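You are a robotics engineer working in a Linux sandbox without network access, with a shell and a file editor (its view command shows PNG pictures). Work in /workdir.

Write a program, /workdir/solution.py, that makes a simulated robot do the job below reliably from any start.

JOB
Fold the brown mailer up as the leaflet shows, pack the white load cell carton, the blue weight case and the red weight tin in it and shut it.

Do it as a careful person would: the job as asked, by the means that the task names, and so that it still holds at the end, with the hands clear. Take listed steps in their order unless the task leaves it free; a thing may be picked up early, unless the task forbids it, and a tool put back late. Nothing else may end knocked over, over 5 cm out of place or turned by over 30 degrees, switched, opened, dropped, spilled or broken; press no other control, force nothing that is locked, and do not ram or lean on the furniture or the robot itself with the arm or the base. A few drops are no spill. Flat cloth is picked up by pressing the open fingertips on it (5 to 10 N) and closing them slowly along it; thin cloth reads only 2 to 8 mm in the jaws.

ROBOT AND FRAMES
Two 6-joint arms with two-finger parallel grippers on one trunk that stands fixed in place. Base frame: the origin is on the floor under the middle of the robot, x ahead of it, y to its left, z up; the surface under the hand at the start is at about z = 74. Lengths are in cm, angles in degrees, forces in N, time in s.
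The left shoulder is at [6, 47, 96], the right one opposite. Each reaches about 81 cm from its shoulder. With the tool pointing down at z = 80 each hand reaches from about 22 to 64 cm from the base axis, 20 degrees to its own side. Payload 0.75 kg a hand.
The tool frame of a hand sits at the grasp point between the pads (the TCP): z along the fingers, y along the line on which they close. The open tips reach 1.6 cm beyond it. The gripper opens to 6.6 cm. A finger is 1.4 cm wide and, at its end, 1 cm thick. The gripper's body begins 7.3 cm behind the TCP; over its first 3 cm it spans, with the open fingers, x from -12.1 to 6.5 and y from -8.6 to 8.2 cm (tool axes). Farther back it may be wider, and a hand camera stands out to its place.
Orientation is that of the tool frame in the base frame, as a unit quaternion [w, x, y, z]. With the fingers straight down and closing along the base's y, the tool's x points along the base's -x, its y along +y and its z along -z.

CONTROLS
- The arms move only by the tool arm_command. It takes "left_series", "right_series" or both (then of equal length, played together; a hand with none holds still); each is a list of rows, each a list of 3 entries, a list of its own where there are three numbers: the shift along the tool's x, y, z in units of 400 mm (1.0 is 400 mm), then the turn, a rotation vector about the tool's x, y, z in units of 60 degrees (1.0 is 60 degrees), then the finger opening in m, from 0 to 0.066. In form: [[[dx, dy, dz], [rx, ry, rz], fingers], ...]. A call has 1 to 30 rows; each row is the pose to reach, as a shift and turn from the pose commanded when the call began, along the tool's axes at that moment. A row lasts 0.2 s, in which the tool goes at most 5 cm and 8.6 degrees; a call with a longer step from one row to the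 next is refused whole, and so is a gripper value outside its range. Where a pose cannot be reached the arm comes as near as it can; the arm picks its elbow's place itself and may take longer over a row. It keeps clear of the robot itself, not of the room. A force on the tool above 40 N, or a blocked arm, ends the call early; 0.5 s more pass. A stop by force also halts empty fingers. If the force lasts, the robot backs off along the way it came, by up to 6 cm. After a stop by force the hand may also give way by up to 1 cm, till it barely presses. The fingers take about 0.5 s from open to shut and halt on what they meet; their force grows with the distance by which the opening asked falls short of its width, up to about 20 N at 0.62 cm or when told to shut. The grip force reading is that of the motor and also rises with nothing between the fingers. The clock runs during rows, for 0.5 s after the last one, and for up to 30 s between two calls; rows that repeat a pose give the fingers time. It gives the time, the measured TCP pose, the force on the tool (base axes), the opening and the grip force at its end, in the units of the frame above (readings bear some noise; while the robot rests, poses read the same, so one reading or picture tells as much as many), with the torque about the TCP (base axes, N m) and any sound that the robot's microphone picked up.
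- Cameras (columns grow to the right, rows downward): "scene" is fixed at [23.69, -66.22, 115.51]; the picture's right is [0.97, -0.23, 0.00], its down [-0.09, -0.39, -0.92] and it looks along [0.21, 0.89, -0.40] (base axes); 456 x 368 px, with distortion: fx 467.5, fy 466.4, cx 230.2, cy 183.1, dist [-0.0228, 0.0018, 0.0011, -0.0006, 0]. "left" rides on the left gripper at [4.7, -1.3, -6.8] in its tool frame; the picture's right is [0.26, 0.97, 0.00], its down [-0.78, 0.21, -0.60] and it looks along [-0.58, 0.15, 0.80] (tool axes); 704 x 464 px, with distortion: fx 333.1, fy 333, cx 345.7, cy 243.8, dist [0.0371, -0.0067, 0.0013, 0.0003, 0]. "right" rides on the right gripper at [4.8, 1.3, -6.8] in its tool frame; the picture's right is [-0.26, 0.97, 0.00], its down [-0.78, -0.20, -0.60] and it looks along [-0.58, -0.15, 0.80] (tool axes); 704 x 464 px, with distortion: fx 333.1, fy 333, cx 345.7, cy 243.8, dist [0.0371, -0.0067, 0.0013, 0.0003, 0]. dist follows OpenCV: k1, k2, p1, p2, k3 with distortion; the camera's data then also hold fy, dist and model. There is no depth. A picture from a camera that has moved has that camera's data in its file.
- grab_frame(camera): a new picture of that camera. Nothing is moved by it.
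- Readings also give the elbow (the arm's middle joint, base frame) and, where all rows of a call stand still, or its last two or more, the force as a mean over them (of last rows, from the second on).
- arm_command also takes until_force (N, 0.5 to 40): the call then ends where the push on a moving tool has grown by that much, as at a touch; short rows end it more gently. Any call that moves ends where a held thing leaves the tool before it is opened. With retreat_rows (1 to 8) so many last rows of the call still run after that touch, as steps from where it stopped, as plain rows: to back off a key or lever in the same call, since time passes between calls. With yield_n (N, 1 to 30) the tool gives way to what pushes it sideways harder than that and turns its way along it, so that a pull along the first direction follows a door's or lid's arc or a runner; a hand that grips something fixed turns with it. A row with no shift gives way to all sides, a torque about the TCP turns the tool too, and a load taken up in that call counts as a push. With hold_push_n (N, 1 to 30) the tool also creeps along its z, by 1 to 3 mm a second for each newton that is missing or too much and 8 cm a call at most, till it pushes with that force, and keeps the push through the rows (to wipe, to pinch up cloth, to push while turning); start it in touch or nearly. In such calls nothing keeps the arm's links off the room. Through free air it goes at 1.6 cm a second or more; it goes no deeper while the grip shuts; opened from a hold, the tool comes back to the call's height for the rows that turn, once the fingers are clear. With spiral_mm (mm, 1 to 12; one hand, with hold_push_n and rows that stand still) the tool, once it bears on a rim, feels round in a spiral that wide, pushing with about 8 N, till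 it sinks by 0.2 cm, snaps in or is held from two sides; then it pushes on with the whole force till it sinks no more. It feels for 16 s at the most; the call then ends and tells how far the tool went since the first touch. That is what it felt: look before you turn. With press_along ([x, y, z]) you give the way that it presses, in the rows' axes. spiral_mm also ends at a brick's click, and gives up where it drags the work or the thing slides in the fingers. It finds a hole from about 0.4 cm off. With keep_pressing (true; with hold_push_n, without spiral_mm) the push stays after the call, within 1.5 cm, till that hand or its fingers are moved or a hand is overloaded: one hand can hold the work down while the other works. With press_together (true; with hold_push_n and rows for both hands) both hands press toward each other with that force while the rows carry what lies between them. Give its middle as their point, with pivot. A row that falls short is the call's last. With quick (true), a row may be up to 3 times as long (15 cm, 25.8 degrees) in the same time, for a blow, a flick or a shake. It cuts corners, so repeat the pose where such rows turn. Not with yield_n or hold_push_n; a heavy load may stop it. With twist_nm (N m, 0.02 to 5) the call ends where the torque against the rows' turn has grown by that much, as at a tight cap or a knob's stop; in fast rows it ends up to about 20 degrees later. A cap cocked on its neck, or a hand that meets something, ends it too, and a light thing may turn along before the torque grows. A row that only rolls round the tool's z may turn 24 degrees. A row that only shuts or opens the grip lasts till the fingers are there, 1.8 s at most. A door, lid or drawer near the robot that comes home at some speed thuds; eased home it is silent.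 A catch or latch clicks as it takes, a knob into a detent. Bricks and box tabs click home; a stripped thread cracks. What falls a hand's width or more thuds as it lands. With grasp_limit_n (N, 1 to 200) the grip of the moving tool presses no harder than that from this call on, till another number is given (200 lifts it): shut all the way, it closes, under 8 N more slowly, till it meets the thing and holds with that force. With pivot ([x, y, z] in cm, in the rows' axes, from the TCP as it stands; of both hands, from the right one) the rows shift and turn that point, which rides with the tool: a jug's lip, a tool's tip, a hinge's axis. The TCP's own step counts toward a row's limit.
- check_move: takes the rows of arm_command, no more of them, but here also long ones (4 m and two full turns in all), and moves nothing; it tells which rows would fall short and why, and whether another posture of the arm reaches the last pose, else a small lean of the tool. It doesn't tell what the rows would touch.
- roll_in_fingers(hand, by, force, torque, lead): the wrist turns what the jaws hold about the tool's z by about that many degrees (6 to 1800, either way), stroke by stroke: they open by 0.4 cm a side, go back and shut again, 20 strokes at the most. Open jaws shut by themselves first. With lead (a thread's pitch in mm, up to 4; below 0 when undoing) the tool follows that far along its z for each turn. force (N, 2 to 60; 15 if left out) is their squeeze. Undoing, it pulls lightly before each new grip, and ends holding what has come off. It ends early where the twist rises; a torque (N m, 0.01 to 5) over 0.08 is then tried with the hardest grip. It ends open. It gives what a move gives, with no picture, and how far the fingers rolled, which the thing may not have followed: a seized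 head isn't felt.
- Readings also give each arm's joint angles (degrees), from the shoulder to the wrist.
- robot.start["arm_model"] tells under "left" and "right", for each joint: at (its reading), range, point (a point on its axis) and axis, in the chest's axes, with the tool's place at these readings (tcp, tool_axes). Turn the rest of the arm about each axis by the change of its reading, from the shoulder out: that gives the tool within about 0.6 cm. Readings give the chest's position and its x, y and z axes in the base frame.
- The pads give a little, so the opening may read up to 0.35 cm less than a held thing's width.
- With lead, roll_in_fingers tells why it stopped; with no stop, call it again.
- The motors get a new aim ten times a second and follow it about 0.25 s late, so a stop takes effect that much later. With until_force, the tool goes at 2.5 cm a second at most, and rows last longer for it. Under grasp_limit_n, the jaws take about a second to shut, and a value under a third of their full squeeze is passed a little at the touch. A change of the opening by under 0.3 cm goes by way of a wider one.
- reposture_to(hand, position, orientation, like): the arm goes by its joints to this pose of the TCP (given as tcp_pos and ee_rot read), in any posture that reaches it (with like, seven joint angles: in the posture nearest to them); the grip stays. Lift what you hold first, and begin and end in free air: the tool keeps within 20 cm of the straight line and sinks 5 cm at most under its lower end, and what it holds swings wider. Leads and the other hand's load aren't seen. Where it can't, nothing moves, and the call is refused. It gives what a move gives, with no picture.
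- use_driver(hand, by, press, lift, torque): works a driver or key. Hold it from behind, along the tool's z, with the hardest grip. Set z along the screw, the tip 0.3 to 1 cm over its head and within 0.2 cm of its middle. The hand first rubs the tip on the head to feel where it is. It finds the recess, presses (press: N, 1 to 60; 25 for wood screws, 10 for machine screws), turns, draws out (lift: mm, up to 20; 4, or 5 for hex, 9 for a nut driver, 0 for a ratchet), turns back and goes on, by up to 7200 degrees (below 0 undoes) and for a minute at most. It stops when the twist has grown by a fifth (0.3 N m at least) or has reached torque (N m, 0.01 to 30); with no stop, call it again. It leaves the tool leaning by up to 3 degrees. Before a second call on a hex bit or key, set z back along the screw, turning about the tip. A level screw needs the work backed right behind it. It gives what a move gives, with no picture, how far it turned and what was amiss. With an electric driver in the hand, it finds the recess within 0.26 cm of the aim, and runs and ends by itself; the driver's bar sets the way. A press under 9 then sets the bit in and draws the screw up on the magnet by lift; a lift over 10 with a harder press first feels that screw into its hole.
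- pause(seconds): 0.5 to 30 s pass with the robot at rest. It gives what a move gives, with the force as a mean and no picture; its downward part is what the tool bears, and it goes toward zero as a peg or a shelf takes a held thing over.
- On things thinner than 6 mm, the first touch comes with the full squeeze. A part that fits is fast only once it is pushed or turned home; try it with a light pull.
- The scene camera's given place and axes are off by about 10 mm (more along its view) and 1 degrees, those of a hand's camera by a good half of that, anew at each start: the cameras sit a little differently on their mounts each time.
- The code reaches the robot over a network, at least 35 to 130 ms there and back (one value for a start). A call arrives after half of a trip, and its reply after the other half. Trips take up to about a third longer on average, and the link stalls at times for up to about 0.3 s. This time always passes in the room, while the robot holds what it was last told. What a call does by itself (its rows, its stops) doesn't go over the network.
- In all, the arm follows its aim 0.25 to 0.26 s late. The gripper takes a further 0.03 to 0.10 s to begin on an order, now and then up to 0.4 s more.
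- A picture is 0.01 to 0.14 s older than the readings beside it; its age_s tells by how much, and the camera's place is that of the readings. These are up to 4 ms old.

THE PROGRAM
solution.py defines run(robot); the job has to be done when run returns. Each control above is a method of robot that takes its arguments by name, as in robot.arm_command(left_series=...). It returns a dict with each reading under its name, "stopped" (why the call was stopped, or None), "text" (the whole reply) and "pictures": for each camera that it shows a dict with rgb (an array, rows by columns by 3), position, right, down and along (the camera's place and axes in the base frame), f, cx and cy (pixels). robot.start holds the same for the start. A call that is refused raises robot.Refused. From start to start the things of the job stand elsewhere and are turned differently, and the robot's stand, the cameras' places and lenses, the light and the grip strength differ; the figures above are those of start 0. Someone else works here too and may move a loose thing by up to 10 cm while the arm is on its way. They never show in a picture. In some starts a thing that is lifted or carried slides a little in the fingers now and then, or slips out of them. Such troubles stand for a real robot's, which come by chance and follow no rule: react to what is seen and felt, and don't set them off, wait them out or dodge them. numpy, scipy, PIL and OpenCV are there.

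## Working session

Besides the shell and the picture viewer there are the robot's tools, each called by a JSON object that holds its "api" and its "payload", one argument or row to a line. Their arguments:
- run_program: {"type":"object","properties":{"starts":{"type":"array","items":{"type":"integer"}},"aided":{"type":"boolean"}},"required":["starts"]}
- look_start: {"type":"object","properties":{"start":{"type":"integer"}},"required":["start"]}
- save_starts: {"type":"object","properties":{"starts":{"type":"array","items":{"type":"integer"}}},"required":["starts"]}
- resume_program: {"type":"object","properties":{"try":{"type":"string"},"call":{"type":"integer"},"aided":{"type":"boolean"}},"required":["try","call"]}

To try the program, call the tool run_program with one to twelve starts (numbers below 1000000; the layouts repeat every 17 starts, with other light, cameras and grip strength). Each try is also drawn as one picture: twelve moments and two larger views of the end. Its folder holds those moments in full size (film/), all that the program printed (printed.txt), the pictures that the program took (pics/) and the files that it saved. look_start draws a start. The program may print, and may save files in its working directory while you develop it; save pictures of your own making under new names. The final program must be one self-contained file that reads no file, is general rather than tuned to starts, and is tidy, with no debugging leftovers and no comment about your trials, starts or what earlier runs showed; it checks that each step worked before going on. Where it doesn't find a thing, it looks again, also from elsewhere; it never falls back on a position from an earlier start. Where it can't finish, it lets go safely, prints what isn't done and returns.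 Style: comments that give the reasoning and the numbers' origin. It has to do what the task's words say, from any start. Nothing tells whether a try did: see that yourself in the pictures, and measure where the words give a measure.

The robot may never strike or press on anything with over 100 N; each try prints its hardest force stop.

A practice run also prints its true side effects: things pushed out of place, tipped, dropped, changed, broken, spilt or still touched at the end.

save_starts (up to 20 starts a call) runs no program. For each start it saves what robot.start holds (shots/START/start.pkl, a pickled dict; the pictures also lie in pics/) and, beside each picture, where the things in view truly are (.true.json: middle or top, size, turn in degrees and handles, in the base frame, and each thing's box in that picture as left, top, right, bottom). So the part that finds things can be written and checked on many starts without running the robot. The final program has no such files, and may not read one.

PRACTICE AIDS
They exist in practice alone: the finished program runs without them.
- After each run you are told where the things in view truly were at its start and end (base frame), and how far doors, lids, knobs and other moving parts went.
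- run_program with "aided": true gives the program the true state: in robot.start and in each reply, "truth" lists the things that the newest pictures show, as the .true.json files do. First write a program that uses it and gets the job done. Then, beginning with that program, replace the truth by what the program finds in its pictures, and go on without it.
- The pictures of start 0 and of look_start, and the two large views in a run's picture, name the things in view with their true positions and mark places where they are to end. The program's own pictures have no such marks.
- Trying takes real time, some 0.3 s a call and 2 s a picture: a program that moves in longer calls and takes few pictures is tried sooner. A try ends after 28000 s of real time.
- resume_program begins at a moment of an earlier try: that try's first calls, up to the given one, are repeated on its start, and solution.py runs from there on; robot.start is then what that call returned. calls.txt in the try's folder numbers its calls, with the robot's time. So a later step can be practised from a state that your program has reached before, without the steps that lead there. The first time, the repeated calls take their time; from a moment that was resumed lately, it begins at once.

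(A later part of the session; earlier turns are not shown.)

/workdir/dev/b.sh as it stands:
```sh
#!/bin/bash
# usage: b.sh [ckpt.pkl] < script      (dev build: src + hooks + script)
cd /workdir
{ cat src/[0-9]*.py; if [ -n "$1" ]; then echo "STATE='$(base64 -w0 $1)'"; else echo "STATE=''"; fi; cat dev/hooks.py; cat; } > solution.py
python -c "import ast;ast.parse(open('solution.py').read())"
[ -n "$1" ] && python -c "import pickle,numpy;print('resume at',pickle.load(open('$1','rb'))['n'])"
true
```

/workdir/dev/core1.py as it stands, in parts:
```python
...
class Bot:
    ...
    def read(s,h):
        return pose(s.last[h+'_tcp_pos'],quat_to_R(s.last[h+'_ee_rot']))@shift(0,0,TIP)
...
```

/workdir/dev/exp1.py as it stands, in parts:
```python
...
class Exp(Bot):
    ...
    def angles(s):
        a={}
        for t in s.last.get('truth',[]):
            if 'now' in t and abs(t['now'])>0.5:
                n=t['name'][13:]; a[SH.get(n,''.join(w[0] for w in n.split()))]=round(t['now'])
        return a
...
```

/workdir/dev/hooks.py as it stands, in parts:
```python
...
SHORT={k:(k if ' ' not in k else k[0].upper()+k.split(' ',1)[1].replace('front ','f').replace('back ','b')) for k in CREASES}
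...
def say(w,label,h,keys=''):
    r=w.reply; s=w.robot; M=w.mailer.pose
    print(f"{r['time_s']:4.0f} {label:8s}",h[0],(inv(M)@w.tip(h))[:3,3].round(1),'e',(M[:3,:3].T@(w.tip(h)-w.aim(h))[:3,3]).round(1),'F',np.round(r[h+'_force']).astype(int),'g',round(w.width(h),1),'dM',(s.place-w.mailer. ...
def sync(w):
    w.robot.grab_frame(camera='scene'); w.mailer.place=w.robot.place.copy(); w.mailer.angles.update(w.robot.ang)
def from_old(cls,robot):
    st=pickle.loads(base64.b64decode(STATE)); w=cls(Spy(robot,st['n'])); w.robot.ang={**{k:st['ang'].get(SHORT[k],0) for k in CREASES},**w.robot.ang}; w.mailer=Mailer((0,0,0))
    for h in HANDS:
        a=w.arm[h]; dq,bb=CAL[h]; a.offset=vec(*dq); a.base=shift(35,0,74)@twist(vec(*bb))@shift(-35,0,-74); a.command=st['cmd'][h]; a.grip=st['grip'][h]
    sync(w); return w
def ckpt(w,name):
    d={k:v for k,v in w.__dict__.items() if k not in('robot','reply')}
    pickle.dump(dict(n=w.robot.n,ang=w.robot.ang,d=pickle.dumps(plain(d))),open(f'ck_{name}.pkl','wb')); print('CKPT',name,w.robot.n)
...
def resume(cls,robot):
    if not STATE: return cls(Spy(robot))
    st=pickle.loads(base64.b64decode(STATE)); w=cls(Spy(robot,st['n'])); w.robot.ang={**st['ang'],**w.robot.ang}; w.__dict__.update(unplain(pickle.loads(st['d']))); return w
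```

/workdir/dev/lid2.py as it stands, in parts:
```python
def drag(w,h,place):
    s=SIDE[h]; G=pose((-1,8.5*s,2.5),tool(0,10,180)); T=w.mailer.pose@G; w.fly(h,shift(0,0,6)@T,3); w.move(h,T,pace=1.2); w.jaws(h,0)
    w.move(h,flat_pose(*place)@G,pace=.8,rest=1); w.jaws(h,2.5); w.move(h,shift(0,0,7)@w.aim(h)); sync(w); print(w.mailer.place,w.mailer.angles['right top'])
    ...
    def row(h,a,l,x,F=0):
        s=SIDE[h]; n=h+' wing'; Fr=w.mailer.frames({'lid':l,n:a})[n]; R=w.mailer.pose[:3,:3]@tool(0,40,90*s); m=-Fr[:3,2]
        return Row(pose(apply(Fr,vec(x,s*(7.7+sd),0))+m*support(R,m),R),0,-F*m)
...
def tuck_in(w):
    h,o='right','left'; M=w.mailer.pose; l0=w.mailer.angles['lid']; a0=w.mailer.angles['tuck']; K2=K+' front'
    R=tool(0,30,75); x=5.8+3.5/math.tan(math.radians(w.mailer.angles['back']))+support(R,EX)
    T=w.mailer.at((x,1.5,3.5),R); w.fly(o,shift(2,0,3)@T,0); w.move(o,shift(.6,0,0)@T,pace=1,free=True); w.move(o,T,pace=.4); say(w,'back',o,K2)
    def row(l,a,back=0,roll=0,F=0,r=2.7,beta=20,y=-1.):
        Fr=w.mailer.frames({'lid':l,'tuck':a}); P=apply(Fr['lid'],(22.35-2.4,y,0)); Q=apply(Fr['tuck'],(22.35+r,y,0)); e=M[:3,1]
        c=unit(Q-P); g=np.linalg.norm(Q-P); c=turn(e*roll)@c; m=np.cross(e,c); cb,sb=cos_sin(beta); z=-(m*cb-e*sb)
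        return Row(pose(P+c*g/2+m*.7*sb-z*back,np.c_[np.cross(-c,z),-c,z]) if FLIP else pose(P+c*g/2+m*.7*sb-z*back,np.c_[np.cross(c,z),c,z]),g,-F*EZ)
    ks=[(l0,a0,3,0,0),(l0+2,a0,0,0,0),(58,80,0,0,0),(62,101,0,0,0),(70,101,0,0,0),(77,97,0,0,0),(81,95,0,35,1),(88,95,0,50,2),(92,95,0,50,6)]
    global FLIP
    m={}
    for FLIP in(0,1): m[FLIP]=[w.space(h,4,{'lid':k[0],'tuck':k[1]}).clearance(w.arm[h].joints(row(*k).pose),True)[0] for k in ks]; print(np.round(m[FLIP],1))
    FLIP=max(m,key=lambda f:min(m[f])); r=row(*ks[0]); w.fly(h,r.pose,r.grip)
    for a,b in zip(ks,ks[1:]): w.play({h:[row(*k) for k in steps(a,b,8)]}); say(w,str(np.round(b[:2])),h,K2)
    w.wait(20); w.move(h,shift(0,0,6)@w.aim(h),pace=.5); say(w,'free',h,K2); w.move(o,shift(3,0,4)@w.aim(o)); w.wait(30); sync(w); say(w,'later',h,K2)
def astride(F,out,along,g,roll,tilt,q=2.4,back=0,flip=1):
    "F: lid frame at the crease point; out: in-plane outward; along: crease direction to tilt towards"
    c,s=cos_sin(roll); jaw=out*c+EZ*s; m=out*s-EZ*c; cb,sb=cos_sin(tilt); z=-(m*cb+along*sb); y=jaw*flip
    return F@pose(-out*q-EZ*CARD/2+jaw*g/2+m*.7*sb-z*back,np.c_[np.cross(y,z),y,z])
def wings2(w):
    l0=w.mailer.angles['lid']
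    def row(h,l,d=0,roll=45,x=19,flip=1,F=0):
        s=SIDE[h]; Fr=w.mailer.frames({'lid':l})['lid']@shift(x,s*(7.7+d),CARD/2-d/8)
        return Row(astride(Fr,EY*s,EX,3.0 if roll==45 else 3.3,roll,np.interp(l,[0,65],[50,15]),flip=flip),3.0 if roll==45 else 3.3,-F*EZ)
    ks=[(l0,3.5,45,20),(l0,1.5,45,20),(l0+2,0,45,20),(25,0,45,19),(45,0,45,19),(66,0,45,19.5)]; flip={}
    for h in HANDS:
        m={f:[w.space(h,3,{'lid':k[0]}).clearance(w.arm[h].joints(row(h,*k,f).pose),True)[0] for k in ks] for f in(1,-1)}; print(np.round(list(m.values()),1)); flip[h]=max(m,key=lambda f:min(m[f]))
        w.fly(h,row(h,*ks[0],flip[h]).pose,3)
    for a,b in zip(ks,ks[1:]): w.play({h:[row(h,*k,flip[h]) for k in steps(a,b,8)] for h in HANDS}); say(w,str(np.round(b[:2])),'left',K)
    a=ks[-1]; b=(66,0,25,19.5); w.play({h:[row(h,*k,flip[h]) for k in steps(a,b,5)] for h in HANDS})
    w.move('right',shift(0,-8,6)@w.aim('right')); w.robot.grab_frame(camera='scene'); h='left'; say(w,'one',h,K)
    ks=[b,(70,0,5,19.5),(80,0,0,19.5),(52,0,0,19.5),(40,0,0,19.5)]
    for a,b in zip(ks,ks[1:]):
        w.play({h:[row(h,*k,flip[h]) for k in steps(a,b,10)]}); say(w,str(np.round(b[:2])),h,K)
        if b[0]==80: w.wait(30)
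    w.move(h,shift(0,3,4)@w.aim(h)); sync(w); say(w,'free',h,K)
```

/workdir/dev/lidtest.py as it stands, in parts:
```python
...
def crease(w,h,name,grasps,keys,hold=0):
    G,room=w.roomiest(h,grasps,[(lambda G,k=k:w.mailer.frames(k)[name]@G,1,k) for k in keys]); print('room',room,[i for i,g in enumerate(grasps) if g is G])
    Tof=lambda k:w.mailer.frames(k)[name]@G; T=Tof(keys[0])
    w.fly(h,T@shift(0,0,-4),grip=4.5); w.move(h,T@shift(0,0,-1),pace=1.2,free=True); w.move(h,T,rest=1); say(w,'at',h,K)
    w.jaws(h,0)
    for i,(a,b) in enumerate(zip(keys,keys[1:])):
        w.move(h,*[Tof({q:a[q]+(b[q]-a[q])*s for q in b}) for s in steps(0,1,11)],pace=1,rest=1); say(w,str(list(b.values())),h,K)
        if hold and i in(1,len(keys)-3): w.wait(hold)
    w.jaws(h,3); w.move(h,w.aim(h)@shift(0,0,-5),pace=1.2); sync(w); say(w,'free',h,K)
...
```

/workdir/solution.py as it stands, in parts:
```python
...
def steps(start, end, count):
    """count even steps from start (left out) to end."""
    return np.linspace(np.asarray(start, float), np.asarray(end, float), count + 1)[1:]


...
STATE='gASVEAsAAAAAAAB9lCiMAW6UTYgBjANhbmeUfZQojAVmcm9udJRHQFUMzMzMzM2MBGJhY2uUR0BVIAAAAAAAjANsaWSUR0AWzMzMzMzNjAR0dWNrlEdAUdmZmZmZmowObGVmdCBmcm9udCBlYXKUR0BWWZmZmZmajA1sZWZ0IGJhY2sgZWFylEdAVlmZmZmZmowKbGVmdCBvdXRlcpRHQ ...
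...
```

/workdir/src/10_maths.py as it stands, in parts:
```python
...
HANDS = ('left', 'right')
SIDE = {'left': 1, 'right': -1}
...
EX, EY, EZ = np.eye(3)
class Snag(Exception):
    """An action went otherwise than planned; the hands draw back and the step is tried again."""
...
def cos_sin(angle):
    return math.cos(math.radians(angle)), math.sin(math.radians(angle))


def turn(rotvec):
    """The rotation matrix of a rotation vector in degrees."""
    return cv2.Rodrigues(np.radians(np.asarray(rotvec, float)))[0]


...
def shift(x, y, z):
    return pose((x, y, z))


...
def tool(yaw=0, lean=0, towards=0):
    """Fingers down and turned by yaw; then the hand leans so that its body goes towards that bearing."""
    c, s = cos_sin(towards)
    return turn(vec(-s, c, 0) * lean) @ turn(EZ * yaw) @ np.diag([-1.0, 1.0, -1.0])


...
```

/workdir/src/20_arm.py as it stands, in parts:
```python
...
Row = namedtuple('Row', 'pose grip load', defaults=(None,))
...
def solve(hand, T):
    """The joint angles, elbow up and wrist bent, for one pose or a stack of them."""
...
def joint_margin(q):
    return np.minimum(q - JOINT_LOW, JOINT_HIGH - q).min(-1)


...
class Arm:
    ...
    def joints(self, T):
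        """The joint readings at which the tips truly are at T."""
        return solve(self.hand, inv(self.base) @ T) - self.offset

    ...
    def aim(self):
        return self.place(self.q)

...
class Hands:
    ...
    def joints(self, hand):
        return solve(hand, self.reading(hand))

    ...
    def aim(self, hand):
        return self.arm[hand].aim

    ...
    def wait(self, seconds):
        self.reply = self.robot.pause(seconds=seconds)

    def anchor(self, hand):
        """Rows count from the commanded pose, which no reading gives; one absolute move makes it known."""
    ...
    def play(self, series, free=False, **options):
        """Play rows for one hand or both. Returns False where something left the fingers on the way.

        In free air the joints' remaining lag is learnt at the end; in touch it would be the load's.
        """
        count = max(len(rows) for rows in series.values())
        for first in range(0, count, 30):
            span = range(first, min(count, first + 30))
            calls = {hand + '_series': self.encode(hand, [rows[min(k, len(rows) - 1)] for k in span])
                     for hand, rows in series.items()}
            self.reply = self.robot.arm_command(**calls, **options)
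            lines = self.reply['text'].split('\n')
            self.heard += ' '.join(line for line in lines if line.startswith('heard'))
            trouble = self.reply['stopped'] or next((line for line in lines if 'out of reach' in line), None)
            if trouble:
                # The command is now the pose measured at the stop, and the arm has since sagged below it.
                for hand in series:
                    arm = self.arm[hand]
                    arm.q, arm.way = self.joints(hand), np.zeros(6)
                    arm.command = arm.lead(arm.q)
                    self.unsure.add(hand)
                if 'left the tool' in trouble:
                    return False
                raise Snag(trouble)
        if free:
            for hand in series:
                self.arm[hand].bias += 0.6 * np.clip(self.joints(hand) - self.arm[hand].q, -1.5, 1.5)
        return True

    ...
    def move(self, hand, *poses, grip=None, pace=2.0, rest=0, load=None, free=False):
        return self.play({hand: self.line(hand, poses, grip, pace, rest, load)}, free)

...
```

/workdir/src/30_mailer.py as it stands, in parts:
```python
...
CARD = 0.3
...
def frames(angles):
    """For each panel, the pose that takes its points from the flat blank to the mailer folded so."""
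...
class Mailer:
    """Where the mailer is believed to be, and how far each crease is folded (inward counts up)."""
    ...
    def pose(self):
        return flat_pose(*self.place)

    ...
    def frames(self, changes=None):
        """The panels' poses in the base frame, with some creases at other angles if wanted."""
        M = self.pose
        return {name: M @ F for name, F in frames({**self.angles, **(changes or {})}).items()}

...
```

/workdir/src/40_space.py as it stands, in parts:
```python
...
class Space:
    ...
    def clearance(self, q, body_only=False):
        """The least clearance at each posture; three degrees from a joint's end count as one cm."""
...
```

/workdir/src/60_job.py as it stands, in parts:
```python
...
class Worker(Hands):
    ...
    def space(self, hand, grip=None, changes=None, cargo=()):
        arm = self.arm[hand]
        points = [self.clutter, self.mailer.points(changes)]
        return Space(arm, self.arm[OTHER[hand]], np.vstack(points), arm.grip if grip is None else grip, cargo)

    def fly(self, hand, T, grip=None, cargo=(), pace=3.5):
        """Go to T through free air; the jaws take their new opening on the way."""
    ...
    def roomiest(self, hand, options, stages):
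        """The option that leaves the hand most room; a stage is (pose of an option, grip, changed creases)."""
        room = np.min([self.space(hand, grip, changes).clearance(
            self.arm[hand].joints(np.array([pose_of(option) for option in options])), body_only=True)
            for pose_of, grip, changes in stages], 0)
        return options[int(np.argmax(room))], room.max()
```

```bash
cd /workdir && python - <<'E'
s=open('src/20_arm.py').read()
s=s.replace("""        count = max(len(rows) for rows in series.values())
""","""        for hand, rows in series.items():
            if joint_margin(self.arm[hand].joints(np.array([row.pose for row in rows])))[1:].min(initial=0) < -4:
                raise Snag(f'the {hand} hand cannot reach that far')
        count = max(len(rows) for rows in series.values())
""")
open('src/20_arm.py','w').write(s)
s=open('dev/lid2.py').read()
s=s.replace("np.interp(l,[0,65],[50,15]),flip=flip)","np.interp(l,[0,65],[abs(flip),15]),flip=np.sign(flip))").replace("for f in(1,-1)}; print(np.round(list(m.values()),1)); flip[h]=max(m,key=lambda f:min(m[f]))","for f in(45,-45,55,-55,65,-65)}; flip[h]=max(m,key=lambda f:min(min(m[f]),2.5)); print(flip[h],np.round(m[flip[h]],1))")
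open('dev/lid2.py','w').write(s)
E
{ cat dev/lidtest.py dev/lid2.py; cat <<'E'
def run(robot):
    w=from_old(Worker,robot); w.mailer.angles['lid']=-51.4
    for h in HANDS: w.anchor(h)
    drag(w,'right',(34.8,0,0)); w.mailer.angles['lid']=l=-51.4
    crease(w,'right','tuck',[pose([25.8,-5.2,.15],turn(EZ*k)@tool(180,90,-90)) for k in(10,20,30)],[dict(tuck=0,lid=l),dict(tuck=50,lid=-48),dict(tuck=120,lid=-40),dict(tuck=74,lid=-44)],20)
    for h in('right','left'):
        s=SIDE[h]; n=h+' wing'; l=w.mailer.angles['lid']
        ks=[(max(-8,w.mailer.angles[n]),l),(50,l),(120,l+4)]+([(72,l+3)] if s<0 else [(72,l+4),(70,26),(70,8)])
        crease(w,h,n,[pose([17.6,s*10.5,.15],turn(-EZ*s*k)@tool(0,90,90*s)) for k in(5,15,25,35)],[{n:a,'lid':b} for a,b in ks],20)
    ckpt(w,'creased'); wings2(w); ckpt(w,'wings')
    if w.mailer.angles['lid']>36 and w.mailer.angles['left wing']>84: tuck_in(w); ckpt(w,'shut')
E
} | dev/b.sh runs/042_start4/ck_packed.pkl
```

```text
resume at 347
```

{"api": "resume_program", "payload": {
  "try": "runs/042_start4",
  "call": 347,
  "aided": true
}}

```text
start 4: the program crashed; ended at 836 s after 41 calls; force stops 0; side effects: order box left dust is still touched; picture: runs/050_start4/film.png
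truly, at the start (base frame, cm): brown mailer middle [34.8, 8.3, 74.1], turned -77.0 degrees; white load cell carton middle [52.6, -9.3, 74.8], turned 161.0 degrees; brown mailer inside top [35.2, 8.4, 74.3], turned -77.0 degrees; blue weight case middle [61.7, -8.8, 74.8], turned 97.0 degrees; red weight tin middle [54.4, -17.0, 74.8], turned -71.0 degrees; brown mailer left back ear middle [40.5, 20.9, 74.1], turned to 0.0 degrees (shut 90.0, open 0.0); brown mailer left outer wall middle [32.1, 19.8, 74.1], turned to -0.0 degrees (shut 90.0, open 0.0); brown mailer left wall top middle [31.4, 22.9, 74.1], turned to 0.0 degrees (shut 90.0, open 0.0); brown mailer back wall middle [43.1, 10.3, 74.1], turned to -0.0 degrees (shut 90.0, open 0.0); brown mailer left inner wall middle [30.6, 26.0, 74.1], turned to 0.0 degrees (shut 90.0, open 0.0); brown mailer left lid wing middle [49.1, 21.8, 74.1], turned to 0.0 degrees (shut 90.0, open 0.0); blue spacer middle [36.5, -29.0, 74.6], turned -86.0 degrees; brown mailer left front ear middle [24.1, 17.1, 74.1], turned to -0.0 degrees (shut 90.0, open 0.0); thumb nut middle [44.0, -29.0, 74.7], turned 0.0 degrees; brown mailer lid middle [51.3, 12.2, 74.1], turned to -0.0 degrees (shut 90.0, open 0.0); brown mailer right inner wall middle [38.9, -9.4, 74.1], turned to 0.0 degrees (shut 90.0, open 0.0)
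truly, at the end (base frame, cm): brown mailer middle [35.4, -0.6, 74.2], turned -85.0 degrees; white load cell carton middle [34.9, 2.6, 75.2], turned -174.0 degrees; brown mailer inside top [35.7, -0.6, 74.3], turned -85.0 degrees; blue weight case middle [61.7, -8.8, 74.8], turned 97.0 degrees; red weight tin middle [34.8, -3.7, 75.2], turned -96.0 degrees; brown mailer left lid wing middle [37.3, 8.1, 84.8], turned to 67.3 degrees (shut 90.0, open 0.0); brown mailer left wall top middle [34.6, 7.9, 80.0], turned to 89.3 degrees (shut 90.0, open 0.0); brown mailer right lid wing middle [38.8, -8.7, 84.7], turned to 70.3 degrees (shut 90.0, open 0.0); brown mailer left outer wall middle [34.5, 8.2, 77.1], turned to 89.5 degrees (shut 90.0, open 0.0); brown mailer left inner wall middle [34.6, 7.5, 77.1], turned to 90.0 degrees (shut 90.0, open 0.0); brown mailer left back ear middle [38.0, 8.2, 77.2], turned to 89.4 degrees (shut 90.0, open 0.0); brown mailer lid middle [40.0, -0.2, 85.2], turned to 21.9 degrees (shut 90.0, open 0.0); brown mailer tuck flap middle [35.9, -0.6, 90.6], turned to 71.2 degrees (shut 90.0, open 0.0); brown mailer right wall top middle [36.1, -9.1, 80.0], turned to 79.1 degrees (shut 90.0, open 0.0); brown mailer back wall middle [41.3, -0.1, 77.1], turned to 84.3 degrees (shut 90.0, open 0.0); brown mailer front wall middle [29.4, -1.2, 77.0], turned to 84.2 degrees (shut 90.0, open 0.0)
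truly, parts that move: brown mailer left back ear turns from 90 (shut) to 0 (open) degrees: 0 at the start, 0 to 89.4 on the way, 89.4 at the end; brown mailer left outer wall turns from 90 (shut) to 0 (open) degrees: -0 at the start, -0 to 89.5 on the way, 89.5 at the end; brown mailer left wall top turns from 90 (shut) to 0 (open) degrees: 0 at the start, 0 to 89.4 on the way, 89.3 at the end; brown mailer back wall turns from 90 (shut) to 0 (open) degrees: -0 at the start, -0 to 84.3 on the way, 84.3 at the end; brown mailer left inner wall turns from 90 (shut) to 0 (open) degrees: 0 at the start, 0 to 90 on the way, 90 at the end; brown mailer left lid wing turns from 90 (shut) to 0 (open) degrees: 0 at the start, 0 to 119.5 on the way, 67.3 at the end; brown mailer left front ear turns from 90 (shut) to 0 (open) degrees: -0 at the start, -0 to -0 on the way, -0 at the end; brown mailer lid turns from 90 (shut) to 0 (open) degrees: -0 at the start, -51.8 to 21.9 on the way, 21.9 at the end

 758 [50, -44.8] r [ 9.8 -9.4 11.6] e [0.2 0.1 0.1] F [ 1  0 -4] g 0.2 dM [0.1 0.  0. ] 0 back=84 lid=-45 tuck=71 Lwing=8 Rwing=50
 764 [120, -40.8] r [ 9.2 -6.3 12.1] e [0.2 0.  0.2] F [-4 -8  2] g 0.2 dM [ 0.5  0.2 -1. ] 0 back=84 lid=-40 tuck=71 Lwing=8 Rwing=119
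 788 [72, -41.8] r [ 9.2 -8.6 12.2] e [ 0.2 -0.1  0.2] F [ 2  5 -1] g 0.2 dM [ 0.3 -0.1  0. ] 0 back=84 lid=-42 tuck=71 Lwing=8 Rwing=72
 792 free     r [  5.8 -10.   15.7] e [-0.  -0.  -0.1] F [ 5  4 -4] g 3.0 dM [0. 0. 0.] 0 back=84 lid=-42 tuck=71 Lwing=8 Rwing=71
room -2.196207979846074 [2]
 797 at       l [10.5 10.5 10.3] e [-0.  0. -0.] F [-5  3  2] g 4.5 dM [0. 0. 0.] 0 back~84 lid=-42 tuck=71 Lwing=8 Rwing=71
 802 [50, -42.1] l [ 9.5  9.4 11.7] e [ 0.1 -0.1  0.1] F [ 1  0 -4] g 0.2 dM [ 0.3 -0.2  1. ] 0 back~84 lid=-44 tuck=71 Lwing=50 Rwing=70
 807 [120, -38.1] l [ 8.7  6.1 12.2] e [-0.1 -0.2  0.2] F [-5  9  2] g 0.2 dM [0.3 0.1 2. ] 0 back=84 lid=-38 tuck=71 Lwing=119 Rwing=70
 831 [72, -38.1] l [ 8.7  8.4 12.4] e [ 0.2 -0.1  0.2] F [ 6 -6 -1] g 0.2 dM [ 0.4 -0.1  2. ] 0 back=84 lid=-39 tuck=71 Lwing=72 Rwing=70
   !! 388 ["left hand out of reach, approached as far as the arm can: row 22 (row 22: the arm would meet the robot's body; short by 0.3 cm and 2.0 degrees)"]
Traceback (most recent call last):
  File "solution.py", line 688, in run
    crease(w,h,n,[pose([17.6,s*10.5,.15],turn(-EZ*s*k)@tool(0,90,90*s)) for k in(5,15,25,35)],[{n:a,'lid':b} for a,b in ks],20)
    ~~~~~~^^^^^^^^^^^^^^^^^^^^^^^^^^^^^^^^^^^^^^^^^^^^^^^^^^^^^^^^^^^^^^^^^^^^^^^^^^^^^^^^^^^^^^^^^^^^^^^^^^^^^^^^^^^^^^^^^^^^^
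  File "solution.py", line 603, in crease
    w.move(h,*[Tof({q:a[q]+(b[q]-a[q])*s for q in b}) for s in steps(0,1,11)],pace=1,rest=1); say(w,str(list(b.values())),h,K)
    ~~~~~~^^^^^^^^^^^^^^^^^^^^^^^^^^^^^^^^^^^^^^^^^^^^^^^^^^^^^^^^^^^^^^^^^^^^^^^^^^^^^^^^^^
  File "solution.py", line 316, in move
    return self.play({hand: self.line(hand, poses, grip, pace, rest, load)}, free)
           ~~~~~~~~~^^^^^^^^^^^^^^^^^^^^^^^^^^^^^^^^^^^^^^^^^^^^^^^^^^^^^^^^^^^^^^
  File "solution.py", line 298, in play
    raise Snag(trouble)
<run_path>.Snag: left hand out of reach, approached as far as the arm can: row 22 (row 22: the arm would meet the robot's body; short by 0.3 cm and 2.0 degrees)
```

```bash
cd /workdir && cat > dev/off.py <<'E'
import glob,pickle,time
exec(''.join(open(f).read() for f in sorted(glob.glob('/workdir/src/[0-9]*.py')))); STATE=''; exec(open('/workdir/dev/hooks.py').read())
class Fake:
    def __init__(s): s.start=pickle.load(open('/workdir/shots/4/start.pkl','rb'))
def offline(cls,place,**ang):
    w=cls(Fake()); w.mailer=Mailer(place); LONG={v:k for k,v in SHORT.items()}; w.mailer.angles.update({LONG[k]:v for k,v in ang.items()})
    for h in HANDS: w.arm[h].q=solve(h,pose([30,SIDE[h]*45,105],tool()))
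    return w
BOX=dict(front=84,back=84,**{s+k:90 for s in 'LR' for k in('outer','top','inner','fear','bear')})
E
python - <<'E'
exec(open('dev/off.py').read()); exec(open('dev/lidtest.py').read()); exec(open('dev/lid2.py').read())
for x in(34,35,36,37,38):
    w=offline(Worker,(x,0,0),**BOX,tuck=71,Lwing=70,Rwing=70,lid=6); h='left'; s=1; n='left wing'
    r=[w.roomiest(h,[pose([xx,s*10.5,.15],turn(-EZ*s*k)@tool(0,90,90*s)) for k in(5,15,25,35) for xx in(17,18.5)],[(lambda G:w.mailer.frames({'lid':l})[n]@G,1,{'lid':l})])[1] for l in(5,15,20,26)]
    def row(l,d,beta,f,roll=45): return astride(w.mailer.frames({'lid':l})['lid']@shift(20,7.7+d,.15),EY,EX,3,roll,beta,flip=f)
    print(x,np.round(r,1),[np.round([w.space(h,3,{'lid':l}).clearance(w.arm[h].joints(row(l,d,be,1)),True)[0] for be in(40,50,60,70)],1) for l,d in((6,3.5),(6,0),(-10,0))])
E
```

```text
34 [5.1 4.4 3.5 1.7] [array([7.6, 7.6, 6.2, 5.3]), array([5.7, 5.6, 5.5, 5. ]), array([2.7, 3.4, 3.9, 4.3])]
35 [5.1 4.6 4.1 1.9] [array([7.6, 7.6, 6.2, 5.3]), array([5.7, 5.6, 5.5, 5. ]), array([1.4, 2. , 2.5, 1.9])]
36 [5.1 4.6 4.1 2.2] [array([7.6, 7.6, 6.2, 5.3]), array([5.7, 5.6, 5.5, 5. ]), array([-0.6, -2.9, -2.9, -2.9])]
37 [5.1 4.6 4.1 2.6] [array([7.6, 7.6, 6.2, 5.3]), array([5.7, 5.6, 5.5, 5. ]), array([-2.9, -2.9, -2.9, -2.9])]
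38 [5.1 4.6 4.1 2.8] [array([6.9, 7.6, 6.2, 5.3]), array([5.4, 5.6, 5.5, 5. ]), array([-2.9, -2.9, -2.9, -2.9])]
```

```bash
cd /workdir && { cat dev/lidtest.py dev/lid2.py; cat <<'E'
def run(robot):
    w=from_old(Worker,robot); w.mailer.angles['lid']=-51.4
    for h in HANDS: w.anchor(h)
    drag(w,'right',(35.3,0,0)); w.mailer.angles['lid']=l=-51.4
    w.fly('left',pose([32,38,100],tool(-20)))
    crease(w,'right','tuck',[pose([25.8,-5.2,.15],turn(EZ*k)@tool(180,90,-90)) for k in(10,20,30)],[dict(tuck=0,lid=l),dict(tuck=50,lid=-48),dict(tuck=120,lid=-40),dict(tuck=74,lid=-44)],20)
    for h in('right','left'):
        s=SIDE[h]; n=h+' wing'; l=w.mailer.angles['lid']
        ks=[(max(-8,w.mailer.angles[n]),l),(50,l),(120,l+4)]+([(72,l+3)] if s<0 else [(72,l+4),(70,26),(70,8)])
        crease(w,h,n,[pose([17.6,s*10.5,.15],turn(-EZ*s*k)@tool(0,90,90*s)) for k in(5,15,25,35)],[{n:a,'lid':b} for a,b in ks],20)
        w.fly(h,pose([32,38*s,100],tool(-20*s)))
    ckpt(w,'creased'); wings2(w); ckpt(w,'wings')
    if w.mailer.angles['lid']>36 and w.mailer.angles['left wing']>84: tuck_in(w); ckpt(w,'shut')
E
} | dev/b.sh runs/042_start4/ck_packed.pkl
```

```text
resume at 347
```

{"api": "resume_program", "payload": {
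  "try": "runs/042_start4",
  "call": 347,
  "aided": true
}}

```text
start 4: the program crashed; ended at 761 s after 27 calls; force stops 0; side effects: order box right dust is still touched; picture: runs/051_start4/film.png
truly, at the start (base frame, cm): brown mailer middle [34.8, 8.3, 74.1], turned -77.0 degrees; white load cell carton middle [52.6, -9.3, 74.8], turned 161.0 degrees; brown mailer inside top [35.2, 8.4, 74.3], turned -77.0 degrees; blue weight case middle [61.7, -8.8, 74.8], turned 97.0 degrees; red weight tin middle [54.4, -17.0, 74.8], turned -71.0 degrees; brown mailer left back ear middle [40.5, 20.9, 74.1], turned to 0.0 degrees (shut 90.0, open 0.0); brown mailer left outer wall middle [32.1, 19.8, 74.1], turned to -0.0 degrees (shut 90.0, open 0.0); brown mailer left wall top middle [31.4, 22.9, 74.1], turned to 0.0 degrees (shut 90.0, open 0.0); brown mailer back wall middle [43.1, 10.3, 74.1], turned to -0.0 degrees (shut 90.0, open 0.0); brown mailer left inner wall middle [30.6, 26.0, 74.1], turned to 0.0 degrees (shut 90.0, open 0.0); brown mailer left lid wing middle [49.1, 21.8, 74.1], turned to 0.0 degrees (shut 90.0, open 0.0); blue spacer middle [36.5, -29.0, 74.6], turned -86.0 degrees; brown mailer left front ear middle [24.1, 17.1, 74.1], turned to -0.0 degrees (shut 90.0, open 0.0); thumb nut middle [44.0, -29.0, 74.7], turned 0.0 degrees; brown mailer lid middle [51.3, 12.2, 74.1], turned to -0.0 degrees (shut 90.0, open 0.0); brown mailer right inner wall middle [38.9, -9.4, 74.1], turned to 0.0 degrees (shut 90.0, open 0.0)
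truly, at the end (base frame, cm): brown mailer middle [35.1, -0.3, 74.2], turned -90.0 degrees; white load cell carton middle [35.2, 3.1, 75.2], turned -178.0 degrees; brown mailer inside top [35.5, -0.3, 74.3], turned -90.0 degrees; blue weight case middle [61.7, -8.8, 74.8], turned 97.0 degrees; red weight tin middle [34.6, -3.3, 75.2], turned -99.0 degrees; brown mailer right lid wing middle [44.6, -9.3, 84.8], turned to 49.4 degrees (shut 90.0, open 0.0); brown mailer right back ear middle [38.6, -8.8, 77.2], turned to 89.5 degrees (shut 90.0, open 0.0); brown mailer lid middle [45.5, -0.2, 83.5], turned to -44.3 degrees (shut 90.0, open 0.0); brown mailer right wall top middle [35.2, -8.8, 80.1], turned to 78.8 degrees (shut 90.0, open 0.0); brown mailer tuck flap middle [48.8, -0.1, 89.4], turned to 71.1 degrees (shut 90.0, open 0.0); brown mailer right inner wall middle [35.2, -8.4, 77.3], turned to 100.3 degrees (shut 90.0, open 0.0); brown mailer right outer wall middle [35.2, -9.1, 77.1], turned to 89.6 degrees (shut 90.0, open 0.0); brown mailer back wall middle [41.0, -0.2, 77.1], turned to 84.3 degrees (shut 90.0, open 0.0); brown mailer right front ear middle [31.7, -8.8, 77.2], turned to 89.5 degrees (shut 90.0, open 0.0); brown mailer front wall middle [29.2, -0.3, 77.0], turned to 84.2 degrees (shut 90.0, open 0.0); brown mailer left lid wing middle [45.3, 9.6, 83.7], turned to 7.8 degrees (shut 90.0, open 0.0)
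truly, parts that move: brown mailer left back ear turns from 90 (shut) to 0 (open) degrees: 0 at the start, 0 to 89.4 on the way, 89.4 at the end; brown mailer left outer wall turns from 90 (shut) to 0 (open) degrees: -0 at the start, -0 to 89.5 on the way, 89.5 at the end; brown mailer left wall top turns from 90 (shut) to 0 (open) degrees: 0 at the start, 0 to 89.4 on the way, 89.4 at the end; brown mailer back wall turns from 90 (shut) to 0 (open) degrees: -0 at the start, -0 to 84.3 on the way, 84.3 at the end; brown mailer left inner wall turns from 90 (shut) to 0 (open) degrees: 0 at the start, 0 to 89.9 on the way, 89.9 at the end; brown mailer left lid wing turns from 90 (shut) to 0 (open) degrees: 0 at the start, 0 to 7.8 on the way, 7.8 at the end; brown mailer left front ear turns from 90 (shut) to 0 (open) degrees: -0 at the start, -0 to -0 on the way, -0 at the end; brown mailer lid turns from 90 (shut) to 0 (open) degrees: -0 at the start, -51.7 to -0 on the way, -44.3 at the end
[35.3 -0.2  0. ] 78.8
room 1.0099222230563392 [0]
 712 at       r [18.3 -5.1 13.7] e [-0.   0.1  0. ] F [-8 -3  4] g 4.5 dM [0. 0. 0.] 0 back=84 lid=-51 tuck=0 Lwing=8 Rwing=-1
 716 [50, -48] r [15.4 -5.2 16.1] e [ 0.1 -0.   0.3] F [ 7  2 -2] g 0.2 dM [0.2 0.  0. ] 0 back=84 lid=-46 tuck=46 Lwing=8 Rwing=-1
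 722 [120, -40] r [10.9 -5.3 14.6] e [ 0.2 -0.1  0.2] F [ 2 -1  4] g 0.2 dM [ 0.1 -0.1  0. ] 0 back=84 lid=-39 tuck=119 Lwing=8 Rwing=-1
 746 [74, -44] r [13.1 -5.1 16.1] e [-0.1  0.1  0. ] F [-6 -2  4] g 0.2 dM [-0.3  0.   1. ] 0 back=84 lid=-44 tuck=74 Lwing=8 Rwing=-1
 749 free     r [ 13.  -10.4  16.9] e [ 0.1 -0.1 -0. ] F [ 6  3 -5] g 3.0 dM [0. 0. 0.] 0 back=84 lid=-44 tuck=71 Lwing=8 Rwing=-1
room 2.386460107798314 [0]
 755 at       r [ 11.  -10.5   9.8] e [-0. -0.  0.] F [-4 -1  4] g 4.5 dM [0. 0. 0.] 0 back=84 lid=-44 tuck=71 Lwing~8 Rwing=-1
 760 [50, -44.3] r [ 9.7 -9.6 11.6] e [ 0.1 -0.1  0.1] F [ 2  0 -3] g 0.2 dM [ 0.1 -0.1 -1. ] 0 back=84 lid=-44 tuck=71 Lwing=8 Rwing=49
Traceback (most recent call last):
  File "solution.py", line 689, in run
    crease(w,h,n,[pose([17.6,s*10.5,.15],turn(-EZ*s*k)@tool(0,90,90*s)) for k in(5,15,25,35)],[{n:a,'lid':b} for a,b in ks],20)
    ~~~~~~^^^^^^^^^^^^^^^^^^^^^^^^^^^^^^^^^^^^^^^^^^^^^^^^^^^^^^^^^^^^^^^^^^^^^^^^^^^^^^^^^^^^^^^^^^^^^^^^^^^^^^^^^^^^^^^^^^^^^
  File "solution.py", line 603, in crease
    w.move(h,*[Tof({q:a[q]+(b[q]-a[q])*s for q in b}) for s in steps(0,1,11)],pace=1,rest=1); say(w,str(list(b.values())),h,K)
    ~~~~~~^^^^^^^^^^^^^^^^^^^^^^^^^^^^^^^^^^^^^^^^^^^^^^^^^^^^^^^^^^^^^^^^^^^^^^^^^^^^^^^^^^
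  File "solution.py", line 316, in move
    return self.play({hand: self.line(hand, poses, grip, pace, rest, load)}, free)
           ~~~~~~~~~^^^^^^^^^^^^^^^^^^^^^^^^^^^^^^^^^^^^^^^^^^^^^^^^^^^^^^^^^^^^^^
  File "solution.py", line 279, in play
    raise Snag(f'the {hand} hand cannot reach that far')
<run_path>.Snag: the right hand cannot reach that far
```

```bash
cd /workdir && python - <<'E'
s=open('dev/lidtest.py').read()
s=s.replace("G,room=w.roomiest(h,grasps,[(lambda G,k=k:w.mailer.frames(k)[name]@G,1,k) for k in keys])","G,room=w.roomiest(h,grasps,[(lambda G,k=k:w.mailer.frames(k)[name]@G,1,k) for k in keys[:1]+[{q:a[q]+(b[q]-a[q])*s for q in b} for a,b in zip(keys,keys[1:]) for s in steps(0,1,6)]])")
open('dev/lidtest.py','w').write(s)
E
sed -i '/^def crease/,/^def wing/{s/; print(.room.,room,/; print("room",round(room,1),/}' dev/lidtest.py
sed -n '/^def run/,$p' solution.py > /tmp/run.py; cat dev/lidtest.py dev/lid2.py /tmp/run.py | dev/b.sh runs/042_start4/ck_packed.pkl
python - <<'E'
exec(open('dev/off.py').read()); exec(open('dev/lidtest.py').read()); exec(open('dev/lid2.py').read())
w=offline(Worker,(35.3,0,0),**BOX,tuck=71,Lwing=8,Rwing=0,lid=-44); h='right'; s=-1; n='right wing'
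for k in(5,15,25):
  G=pose([17.6,s*10.5,.15],turn(-EZ*s*k)@tool(0,90,90*s)); print(k)
  for a in(0,50,70,90,105,120): q=w.arm[h].joints(w.mailer.frames({n:a})[n]@G); print(q.round(),w.space(h,1,{n:a}).clearance(q,True))
E
```

```text
resume at 347
5
[ 20.  52.  93. 101.  78. -96.] [2.97]
[ 39.  23. 113. 111.  15. -83.] [1.57]
[ 49.  24. 104. -37.  17.  73.] [2.36]
[ 56.  32.  87. -40.  47.  81.] [5.86]
[ 60.  43.  68. -40.  70.  80.] [5.17]
[ 61.  60.  38. -42.  95.  75.] [3.2]
15
[ 19.  52.  86.  89.  78. -87.] [4.13]
[ 36.  25. 106.  62.  22. -37.] [4.12]
[46. 25. 97. -6. 27. 41.] [5.47]
[ 53.  34.  80. -25.  53.  66.] [5.47]
[ 57.  45.  60. -29.  76.  71.] [3.85]
[ 58.  68.  20. -34. 106.  67.] [-0.1]
25
[ 20.  53.  78.  78.  80. -77.] [5.18]
[ 35.  28.  97.  44.  36. -20.] [5.18]
[43. 29. 89.  6. 41. 28.] [5.18]
[ 50.  37.  72. -13.  62.  55.] [4.49]
[ 53.  49.  51. -19.  84.  64.] [2.58]
[ 55.  71.  11. -26. 113.  65.] [-2.9]
```

```bash
cd /workdir && sed -i 's/for k in(5,15,25,35)\]/for k in(9,12,15,19,24)]/' /tmp/run.py; cat dev/lidtest.py dev/lid2.py /tmp/run.py | dev/b.sh runs/042_start4/ck_packed.pkl
```

```text
resume at 347
```

{"api": "resume_program", "payload": {
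  "try": "runs/042_start4",
  "call": 347,
  "aided": true
}}

```text
start 4: the program ran to its end; ended at 939 s after 66 calls; force stops 0; side effects: none; picture: runs/052_start4/film.png
truly, at the start (base frame, cm): brown mailer middle [34.8, 8.3, 74.1], turned -77.0 degrees; white load cell carton middle [52.6, -9.3, 74.8], turned 161.0 degrees; brown mailer inside top [35.2, 8.4, 74.3], turned -77.0 degrees; blue weight case middle [61.7, -8.8, 74.8], turned 97.0 degrees; red weight tin middle [54.4, -17.0, 74.8], turned -71.0 degrees; brown mailer left back ear middle [40.5, 20.9, 74.1], turned to 0.0 degrees (shut 90.0, open 0.0); brown mailer left outer wall middle [32.1, 19.8, 74.1], turned to -0.0 degrees (shut 90.0, open 0.0); brown mailer left wall top middle [31.4, 22.9, 74.1], turned to 0.0 degrees (shut 90.0, open 0.0); brown mailer back wall middle [43.1, 10.3, 74.1], turned to -0.0 degrees (shut 90.0, open 0.0); brown mailer left inner wall middle [30.6, 26.0, 74.1], turned to 0.0 degrees (shut 90.0, open 0.0); brown mailer left lid wing middle [49.1, 21.8, 74.1], turned to 0.0 degrees (shut 90.0, open 0.0); blue spacer middle [36.5, -29.0, 74.6], turned -86.0 degrees; brown mailer left front ear middle [24.1, 17.1, 74.1], turned to -0.0 degrees (shut 90.0, open 0.0); thumb nut middle [44.0, -29.0, 74.7], turned 0.0 degrees; brown mailer lid middle [51.3, 12.2, 74.1], turned to -0.0 degrees (shut 90.0, open 0.0); brown mailer right inner wall middle [38.9, -9.4, 74.1], turned to 0.0 degrees (shut 90.0, open 0.0)
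truly, at the end (base frame, cm): brown mailer middle [27.8, -0.6, 74.1], turned -84.0 degrees; white load cell carton middle [27.2, 2.9, 75.1], turned -171.0 degrees; brown mailer inside top [28.2, -0.5, 74.3], turned -84.0 degrees; blue weight case middle [61.7, -8.8, 74.8], turned 97.0 degrees; red weight tin middle [27.3, -3.8, 75.1], turned -94.0 degrees; brown mailer left lid wing middle [30.9, 8.2, 85.5], turned to 70.2 degrees (shut 90.0, open 0.0); brown mailer right lid wing middle [32.8, -8.5, 85.5], turned to 70.5 degrees (shut 90.0, open 0.0); brown mailer tuck flap middle [31.4, -0.2, 91.7], turned to 70.9 degrees (shut 90.0, open 0.0); brown mailer lid middle [33.9, 0.1, 85.4], turned to 5.7 degrees (shut 90.0, open 0.0); brown mailer right wall top middle [28.7, -9.1, 80.0], turned to 79.3 degrees (shut 90.0, open 0.0); brown mailer right back ear middle [32.1, -8.7, 77.1], turned to 89.5 degrees (shut 90.0, open 0.0); brown mailer left wall top middle [26.8, 7.9, 80.0], turned to 89.2 degrees (shut 90.0, open 0.0); brown mailer right outer wall middle [28.8, -9.4, 77.1], turned to 89.6 degrees (shut 90.0, open 0.0); brown mailer left back ear middle [30.2, 8.3, 77.1], turned to 89.4 degrees (shut 90.0, open 0.0); brown mailer right inner wall middle [28.7, -8.7, 77.2], turned to 99.9 degrees (shut 90.0, open 0.0); brown mailer right front ear middle [25.3, -9.4, 77.2], turned to 89.5 degrees (shut 90.0, open 0.0)
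truly, parts that move: brown mailer left back ear turns from 90 (shut) to 0 (open) degrees: 0 at the start, 0 to 89.4 on the way, 89.4 at the end; brown mailer left outer wall turns from 90 (shut) to 0 (open) degrees: -0 at the start, -0 to 89.5 on the way, 89.5 at the end; brown mailer left wall top turns from 90 (shut) to 0 (open) degrees: 0 at the start, 0 to 89.4 on the way, 89.2 at the end; brown mailer back wall turns from 90 (shut) to 0 (open) degrees: -0 at the start, -0 to 84.8 on the way, 84.8 at the end; brown mailer left inner wall turns from 90 (shut) to 0 (open) degrees: 0 at the start, 0 to 90 on the way, 90 at the end; brown mailer left lid wing turns from 90 (shut) to 0 (open) degrees: 0 at the start, 0 to 118.8 on the way, 70.2 at the end; brown mailer left front ear turns from 90 (shut) to 0 (open) degrees: -0 at the start, -0 to -0 on the way, -0 at the end; brown mailer lid turns from 90 (shut) to 0 (open) degrees: -0 at the start, -51.7 to 32.6 on the way, 5.7 at the end
k=84 lid=-42 tuck=71 Lwing=8 Rwing=71
room -2.3 [4]
 802 at       l [10.5 10.5 10.3] e [ 0.  0. -0.] F [-5  3  2] g 4.5 dM [0. 0. 0.] 0 back=84 lid=-42 tuck=71 Lwing=8 Rwing=71
 807 [50, -41.8] l [ 9.3  9.4 11.8] e [ 0.  -0.1  0.2] F [ 0  0 -4] g 0.2 dM [ 0.2 -0.2  2. ] 0 back=84 lid=-43 tuck=71 Lwing=50 Rwing=70
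 812 [120, -37.8] l [ 8.6  6.  12.2] e [-0.1 -0.3  0.2] F [-6 10  1] g 0.2 dM [ 0.4 -0.2  2. ] 0 back=84 lid=-38 tuck=71 Lwing=119 Rwing=70
 836 [72, -37.8] l [ 8.6  8.5 12.4] e [ 0.1 -0.1  0.2] F [ 5 -6 -1] g 0.2 dM [ 0.3 -0.1  2. ] 0 back=84 lid=-39 tuck=71 Lwing=72 Rwing=70
 842 [70, 26] l [ 1.7  8.5 10.7] e [ 0.1 -0.1 -0. ] F [-2  3  3] g 0.2 dM [0.3 0.  3. ] 0 back=84 lid=23 tuck=71 Lwing=67 Rwing=70
 865 [70, 8]  l [ 3.4  8.6 12. ] e [ 0.1 -0.   0.1] F [-1  0 -4] g 0.2 dM [0.3 0.1 3. ] 0 back=84 lid=5 tuck=71 Lwing=68 Rwing=70
 869 free     l [-0.5 10.2 13.9] e [0.3 0.  0. ] F [ 2 -5 -4] g 3.0 dM [0. 0. 0.] 0 back=84 lid=5 tuck=71 Lwing=68 Rwing=70
CKPT creased 396
45 [7.6 6.2 5.7 4.9 5.  5.5]
-45 [6.6 6.1 5.7 4.9 5.  5.5]
 884 [5. 2.]  l [ 6.2  8.4 14.5] e [ 0.3  0.2 -0. ] F [-7  4  1] g 3.0 dM [0. 0. 0.] 0 back~84 lid=5 tuck=71 Lwing=68 Rwing=70
 886 [7. 0.]  l [ 6.   7.  14.3] e [ 0.6  0.3 -0.2] F [0 2 2] g 3.0 dM [ 0.  0. -1.] 0 back~84 lid=13 tuck=71 Lwing=70 Rwing=71
 888 [25  0]  l [ 3.5  7.1 13. ] e [0.4 0.4 0.2] F [ 7 -4 -1] g 3.0 dM [-0.8  0.   0. ] 0 back~84 lid=26 tuck=71 Lwing=75 Rwing=72
 890 [45  0]  l [ 1.2  7.1 11.5] e [0.3 0.5 0.2] F [ 7 -4 -2] g 3.0 dM [-2.6 -0.1  1. ] 0 back~84 lid=26 tuck=71 Lwing=82 Rwing=84
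 893 [66  0]  l [-0.8  7.1  9.7] e [0.4 0.6 0.5] F [ 6 -4 -2] g 3.0 dM [-5.  -0.2  1. ] 0 back~84 lid=33 tuck~71 Lwing=80 Rwing=81
 896 one      l [-0.9  7.   9.9] e [0.1 0.2 0.4] F [-5  6  1] g 3.3 dM [-7.3 -0.4  0. ] 0 back=85 lid=11 tuck=71 Lwing=70 Rwing=71
 899 [70  0]  l [-0.7  7.1  9.9] e [0.3 0.1 0.4] F [-4  6  1] g 3.3 dM [-7.4 -0.4  1. ] 0 back=85 lid=11 tuck=71 Lwing=70 Rwing=71
 902 [80  0]  l [-1.1  7.1  9. ] e [0.4 0.1 0.6] F [ 6 -6 -1] g 3.3 dM [-7.5 -0.4  1. ] 0 back=85 lid=20 tuck=71 Lwing=70 Rwing=71
 935 [52  0]  l [ 0.7  7.  12. ] e [0.1 0.  0.3] F [-8  7 -1] g 3.3 dM [-7.7 -0.3  2. ] 0 back=85 lid=6 tuck=71 Lwing=70 Rwing=70
 938 [40  0]  l [ 2.1  6.9 13.1] e [ 0.1 -0.1  0.2] F [-9  8  0] g 3.3 dM [-7.7 -0.3  2. ] 0 back=85 lid=6 tuck=71 Lwing=70 Rwing=70
 939 free     l [10.5  9.3 17.1] e [ 0.2 -0.1  0.3] F [ 8 -8 -1] g 3.3 dM [0. 0. 0.] 0 back=85 lid=6 tuck=71 Lwing=70 Rwing=70
CKPT wings 413
```

```bash
cd /workdir && cat >> dev/lid2.py <<'E'
def corner(a,r,roll,slack=0):
    "lid contact q and jaw width for flap angle a, contact radius r"
    c,s=cos_sin(a); u=r*c+.15*s; d=r*s-.15*c+.15+slack; cr,sr=cos_sin(roll); return d*cr/sr-u,d/sr
def wings3(w,top=118):
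    l0=w.mailer.angles['lid']
    def row(h,l,q,g,roll,slack,F,flip):
        s=SIDE[h]; Fr=w.mailer.frames({'lid':l})['lid']@shift(19,s*7.7,CARD/2-slack)
        return Row(astride(Fr,EY*s,EX,g,roll,np.interp(l,[0,65],[abs(flip),15]),q,flip=np.sign(flip)),g,-F*s*Fr[:3,1])
    P=lambda a,l,sl,F:(l,*corner(a,3.3,62,sl),62,sl,F)
    q,g=corner(top,3.3,62); q0,g0=corner(62,3.3,62,.5)
    ks=[(l0,q0-2.5,g0,62,.5,0),P(62,l0,.5,0),P(80,l0,.4,1.5),P(100,l0,.2,1.5),P(top,l0+2,0,1.5),P(top,25,0,1.5),P(top,45,0,1.5),P(top,66,0,1.5),(66,q,4.3,28,0,0)]; flip={}
    for h in HANDS:
        m={f:[w.space(h,3,{'lid':k[0]}).clearance(w.arm[h].joints(row(h,*k,f).pose),True)[0] for k in ks] for f in(35,-35,45,-45,55,-55)}; flip[h]=max(m,key=lambda f:min(min(m[f]),2.5)); print(flip[h],np.round(m[flip[h]],1))
        r=row(h,*ks[0],flip[h]); w.fly(h,r.pose,r.grip)
    for a,b in zip(ks,ks[1:]):
        w.play({h:[row(h,*k,flip[h]) for k in steps(a,b,8)] for h in HANDS}); say(w,str(np.round(b[:2],1)),'left',K)
        if abs(w.robot.place-w.mailer.place)[0]>3: return sync(w)
    w.move('right',shift(0,-8,6)@w.aim('right')); w.robot.grab_frame(camera='scene'); h='left'; say(w,'one',h,K)
    ks=[b]+[(l,q,4.3,r,0,0) for l,r in((70,8),(80,3),(52,3),(40,3))]
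    for a,b in zip(ks,ks[1:]):
        w.play({h:[row(h,*k,flip[h]) for k in steps(a,b,10)]}); say(w,str(np.round(b[:2])),h,K)
        if b[0]==80: w.wait(30)
    w.move(h,shift(0,3,4)@w.aim(h)); sync(w); say(w,'free',h,K)
E
python - <<'E'
s=open('/workdir/dev/lid2.py').read()
a=s.index("    def row(l,a,back=0,roll=0"); b=s.index("    w.wait(20); w.move(h,shift(0,0,6)")
s=s[:a]+'''    def row(l,q,g,roll,slack,F,Fz,opt):
        Fr=w.mailer.frames({'lid':l})['lid']@shift(22.35,-1,CARD/2-slack)
        return Row(astride(Fr,EX,-EY,g,roll,abs(opt),q,flip=np.sign(opt)),g,-F*Fr[:3,0]-Fz*EZ)
    r=3.0; ro=55; P=lambda a,l,sl,F:(l,*corner(a,r,ro,sl),ro,sl,F,0); l1=max(l0,48); q,g=corner(108,r,ro); q0,g0=corner(60,r,ro,.6)
    ks=[(l0,q0-2.5,g0,ro,.6,0,0),P(60,l0,.6,0),P(80,l1,.4,2.5),P(100,l1,.2,2.5),P(112,l1+2,0,2.5),P(110,62,0,2.5),P(108,73,0,2.5),(77,q,4.3,25,0,0,1),(86,q,4.3,-5,0,0,2),(92,q,4.3,-8,0,0,6)]
    m={f:[w.space(h,4,{'lid':k[0]}).clearance(w.arm[h].joints(row(*k,f).pose),True)[0] for k in ks] for f in(10,-10,25,-25,40,-40)}; opt=max(m,key=lambda f:min(min(m[f]),1.5)); print(opt,np.round(m[opt],1))
    r_=row(*ks[0],opt); w.fly(h,r_.pose,r_.grip)
    for a,b in zip(ks,ks[1:]): w.play({h:[row(*k,opt) for k in steps(a,b,8)]}); say(w,str(np.round(b[:2],1)),h,K2)
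'''+s[b:]
open('/workdir/dev/lid2.py','w').write(s)
E
{ cat dev/lidtest.py dev/lid2.py; cat <<'E'
def run(robot):
    w=resume(Worker,robot); wings3(w); ckpt(w,'wings')
    if w.mailer.angles['lid']>36 and w.mailer.angles['left wing']>84: tuck_in(w); ckpt(w,'shut')
E
} | dev/b.sh runs/052_start4/ck_creased.pkl
```

```text
resume at 396
```

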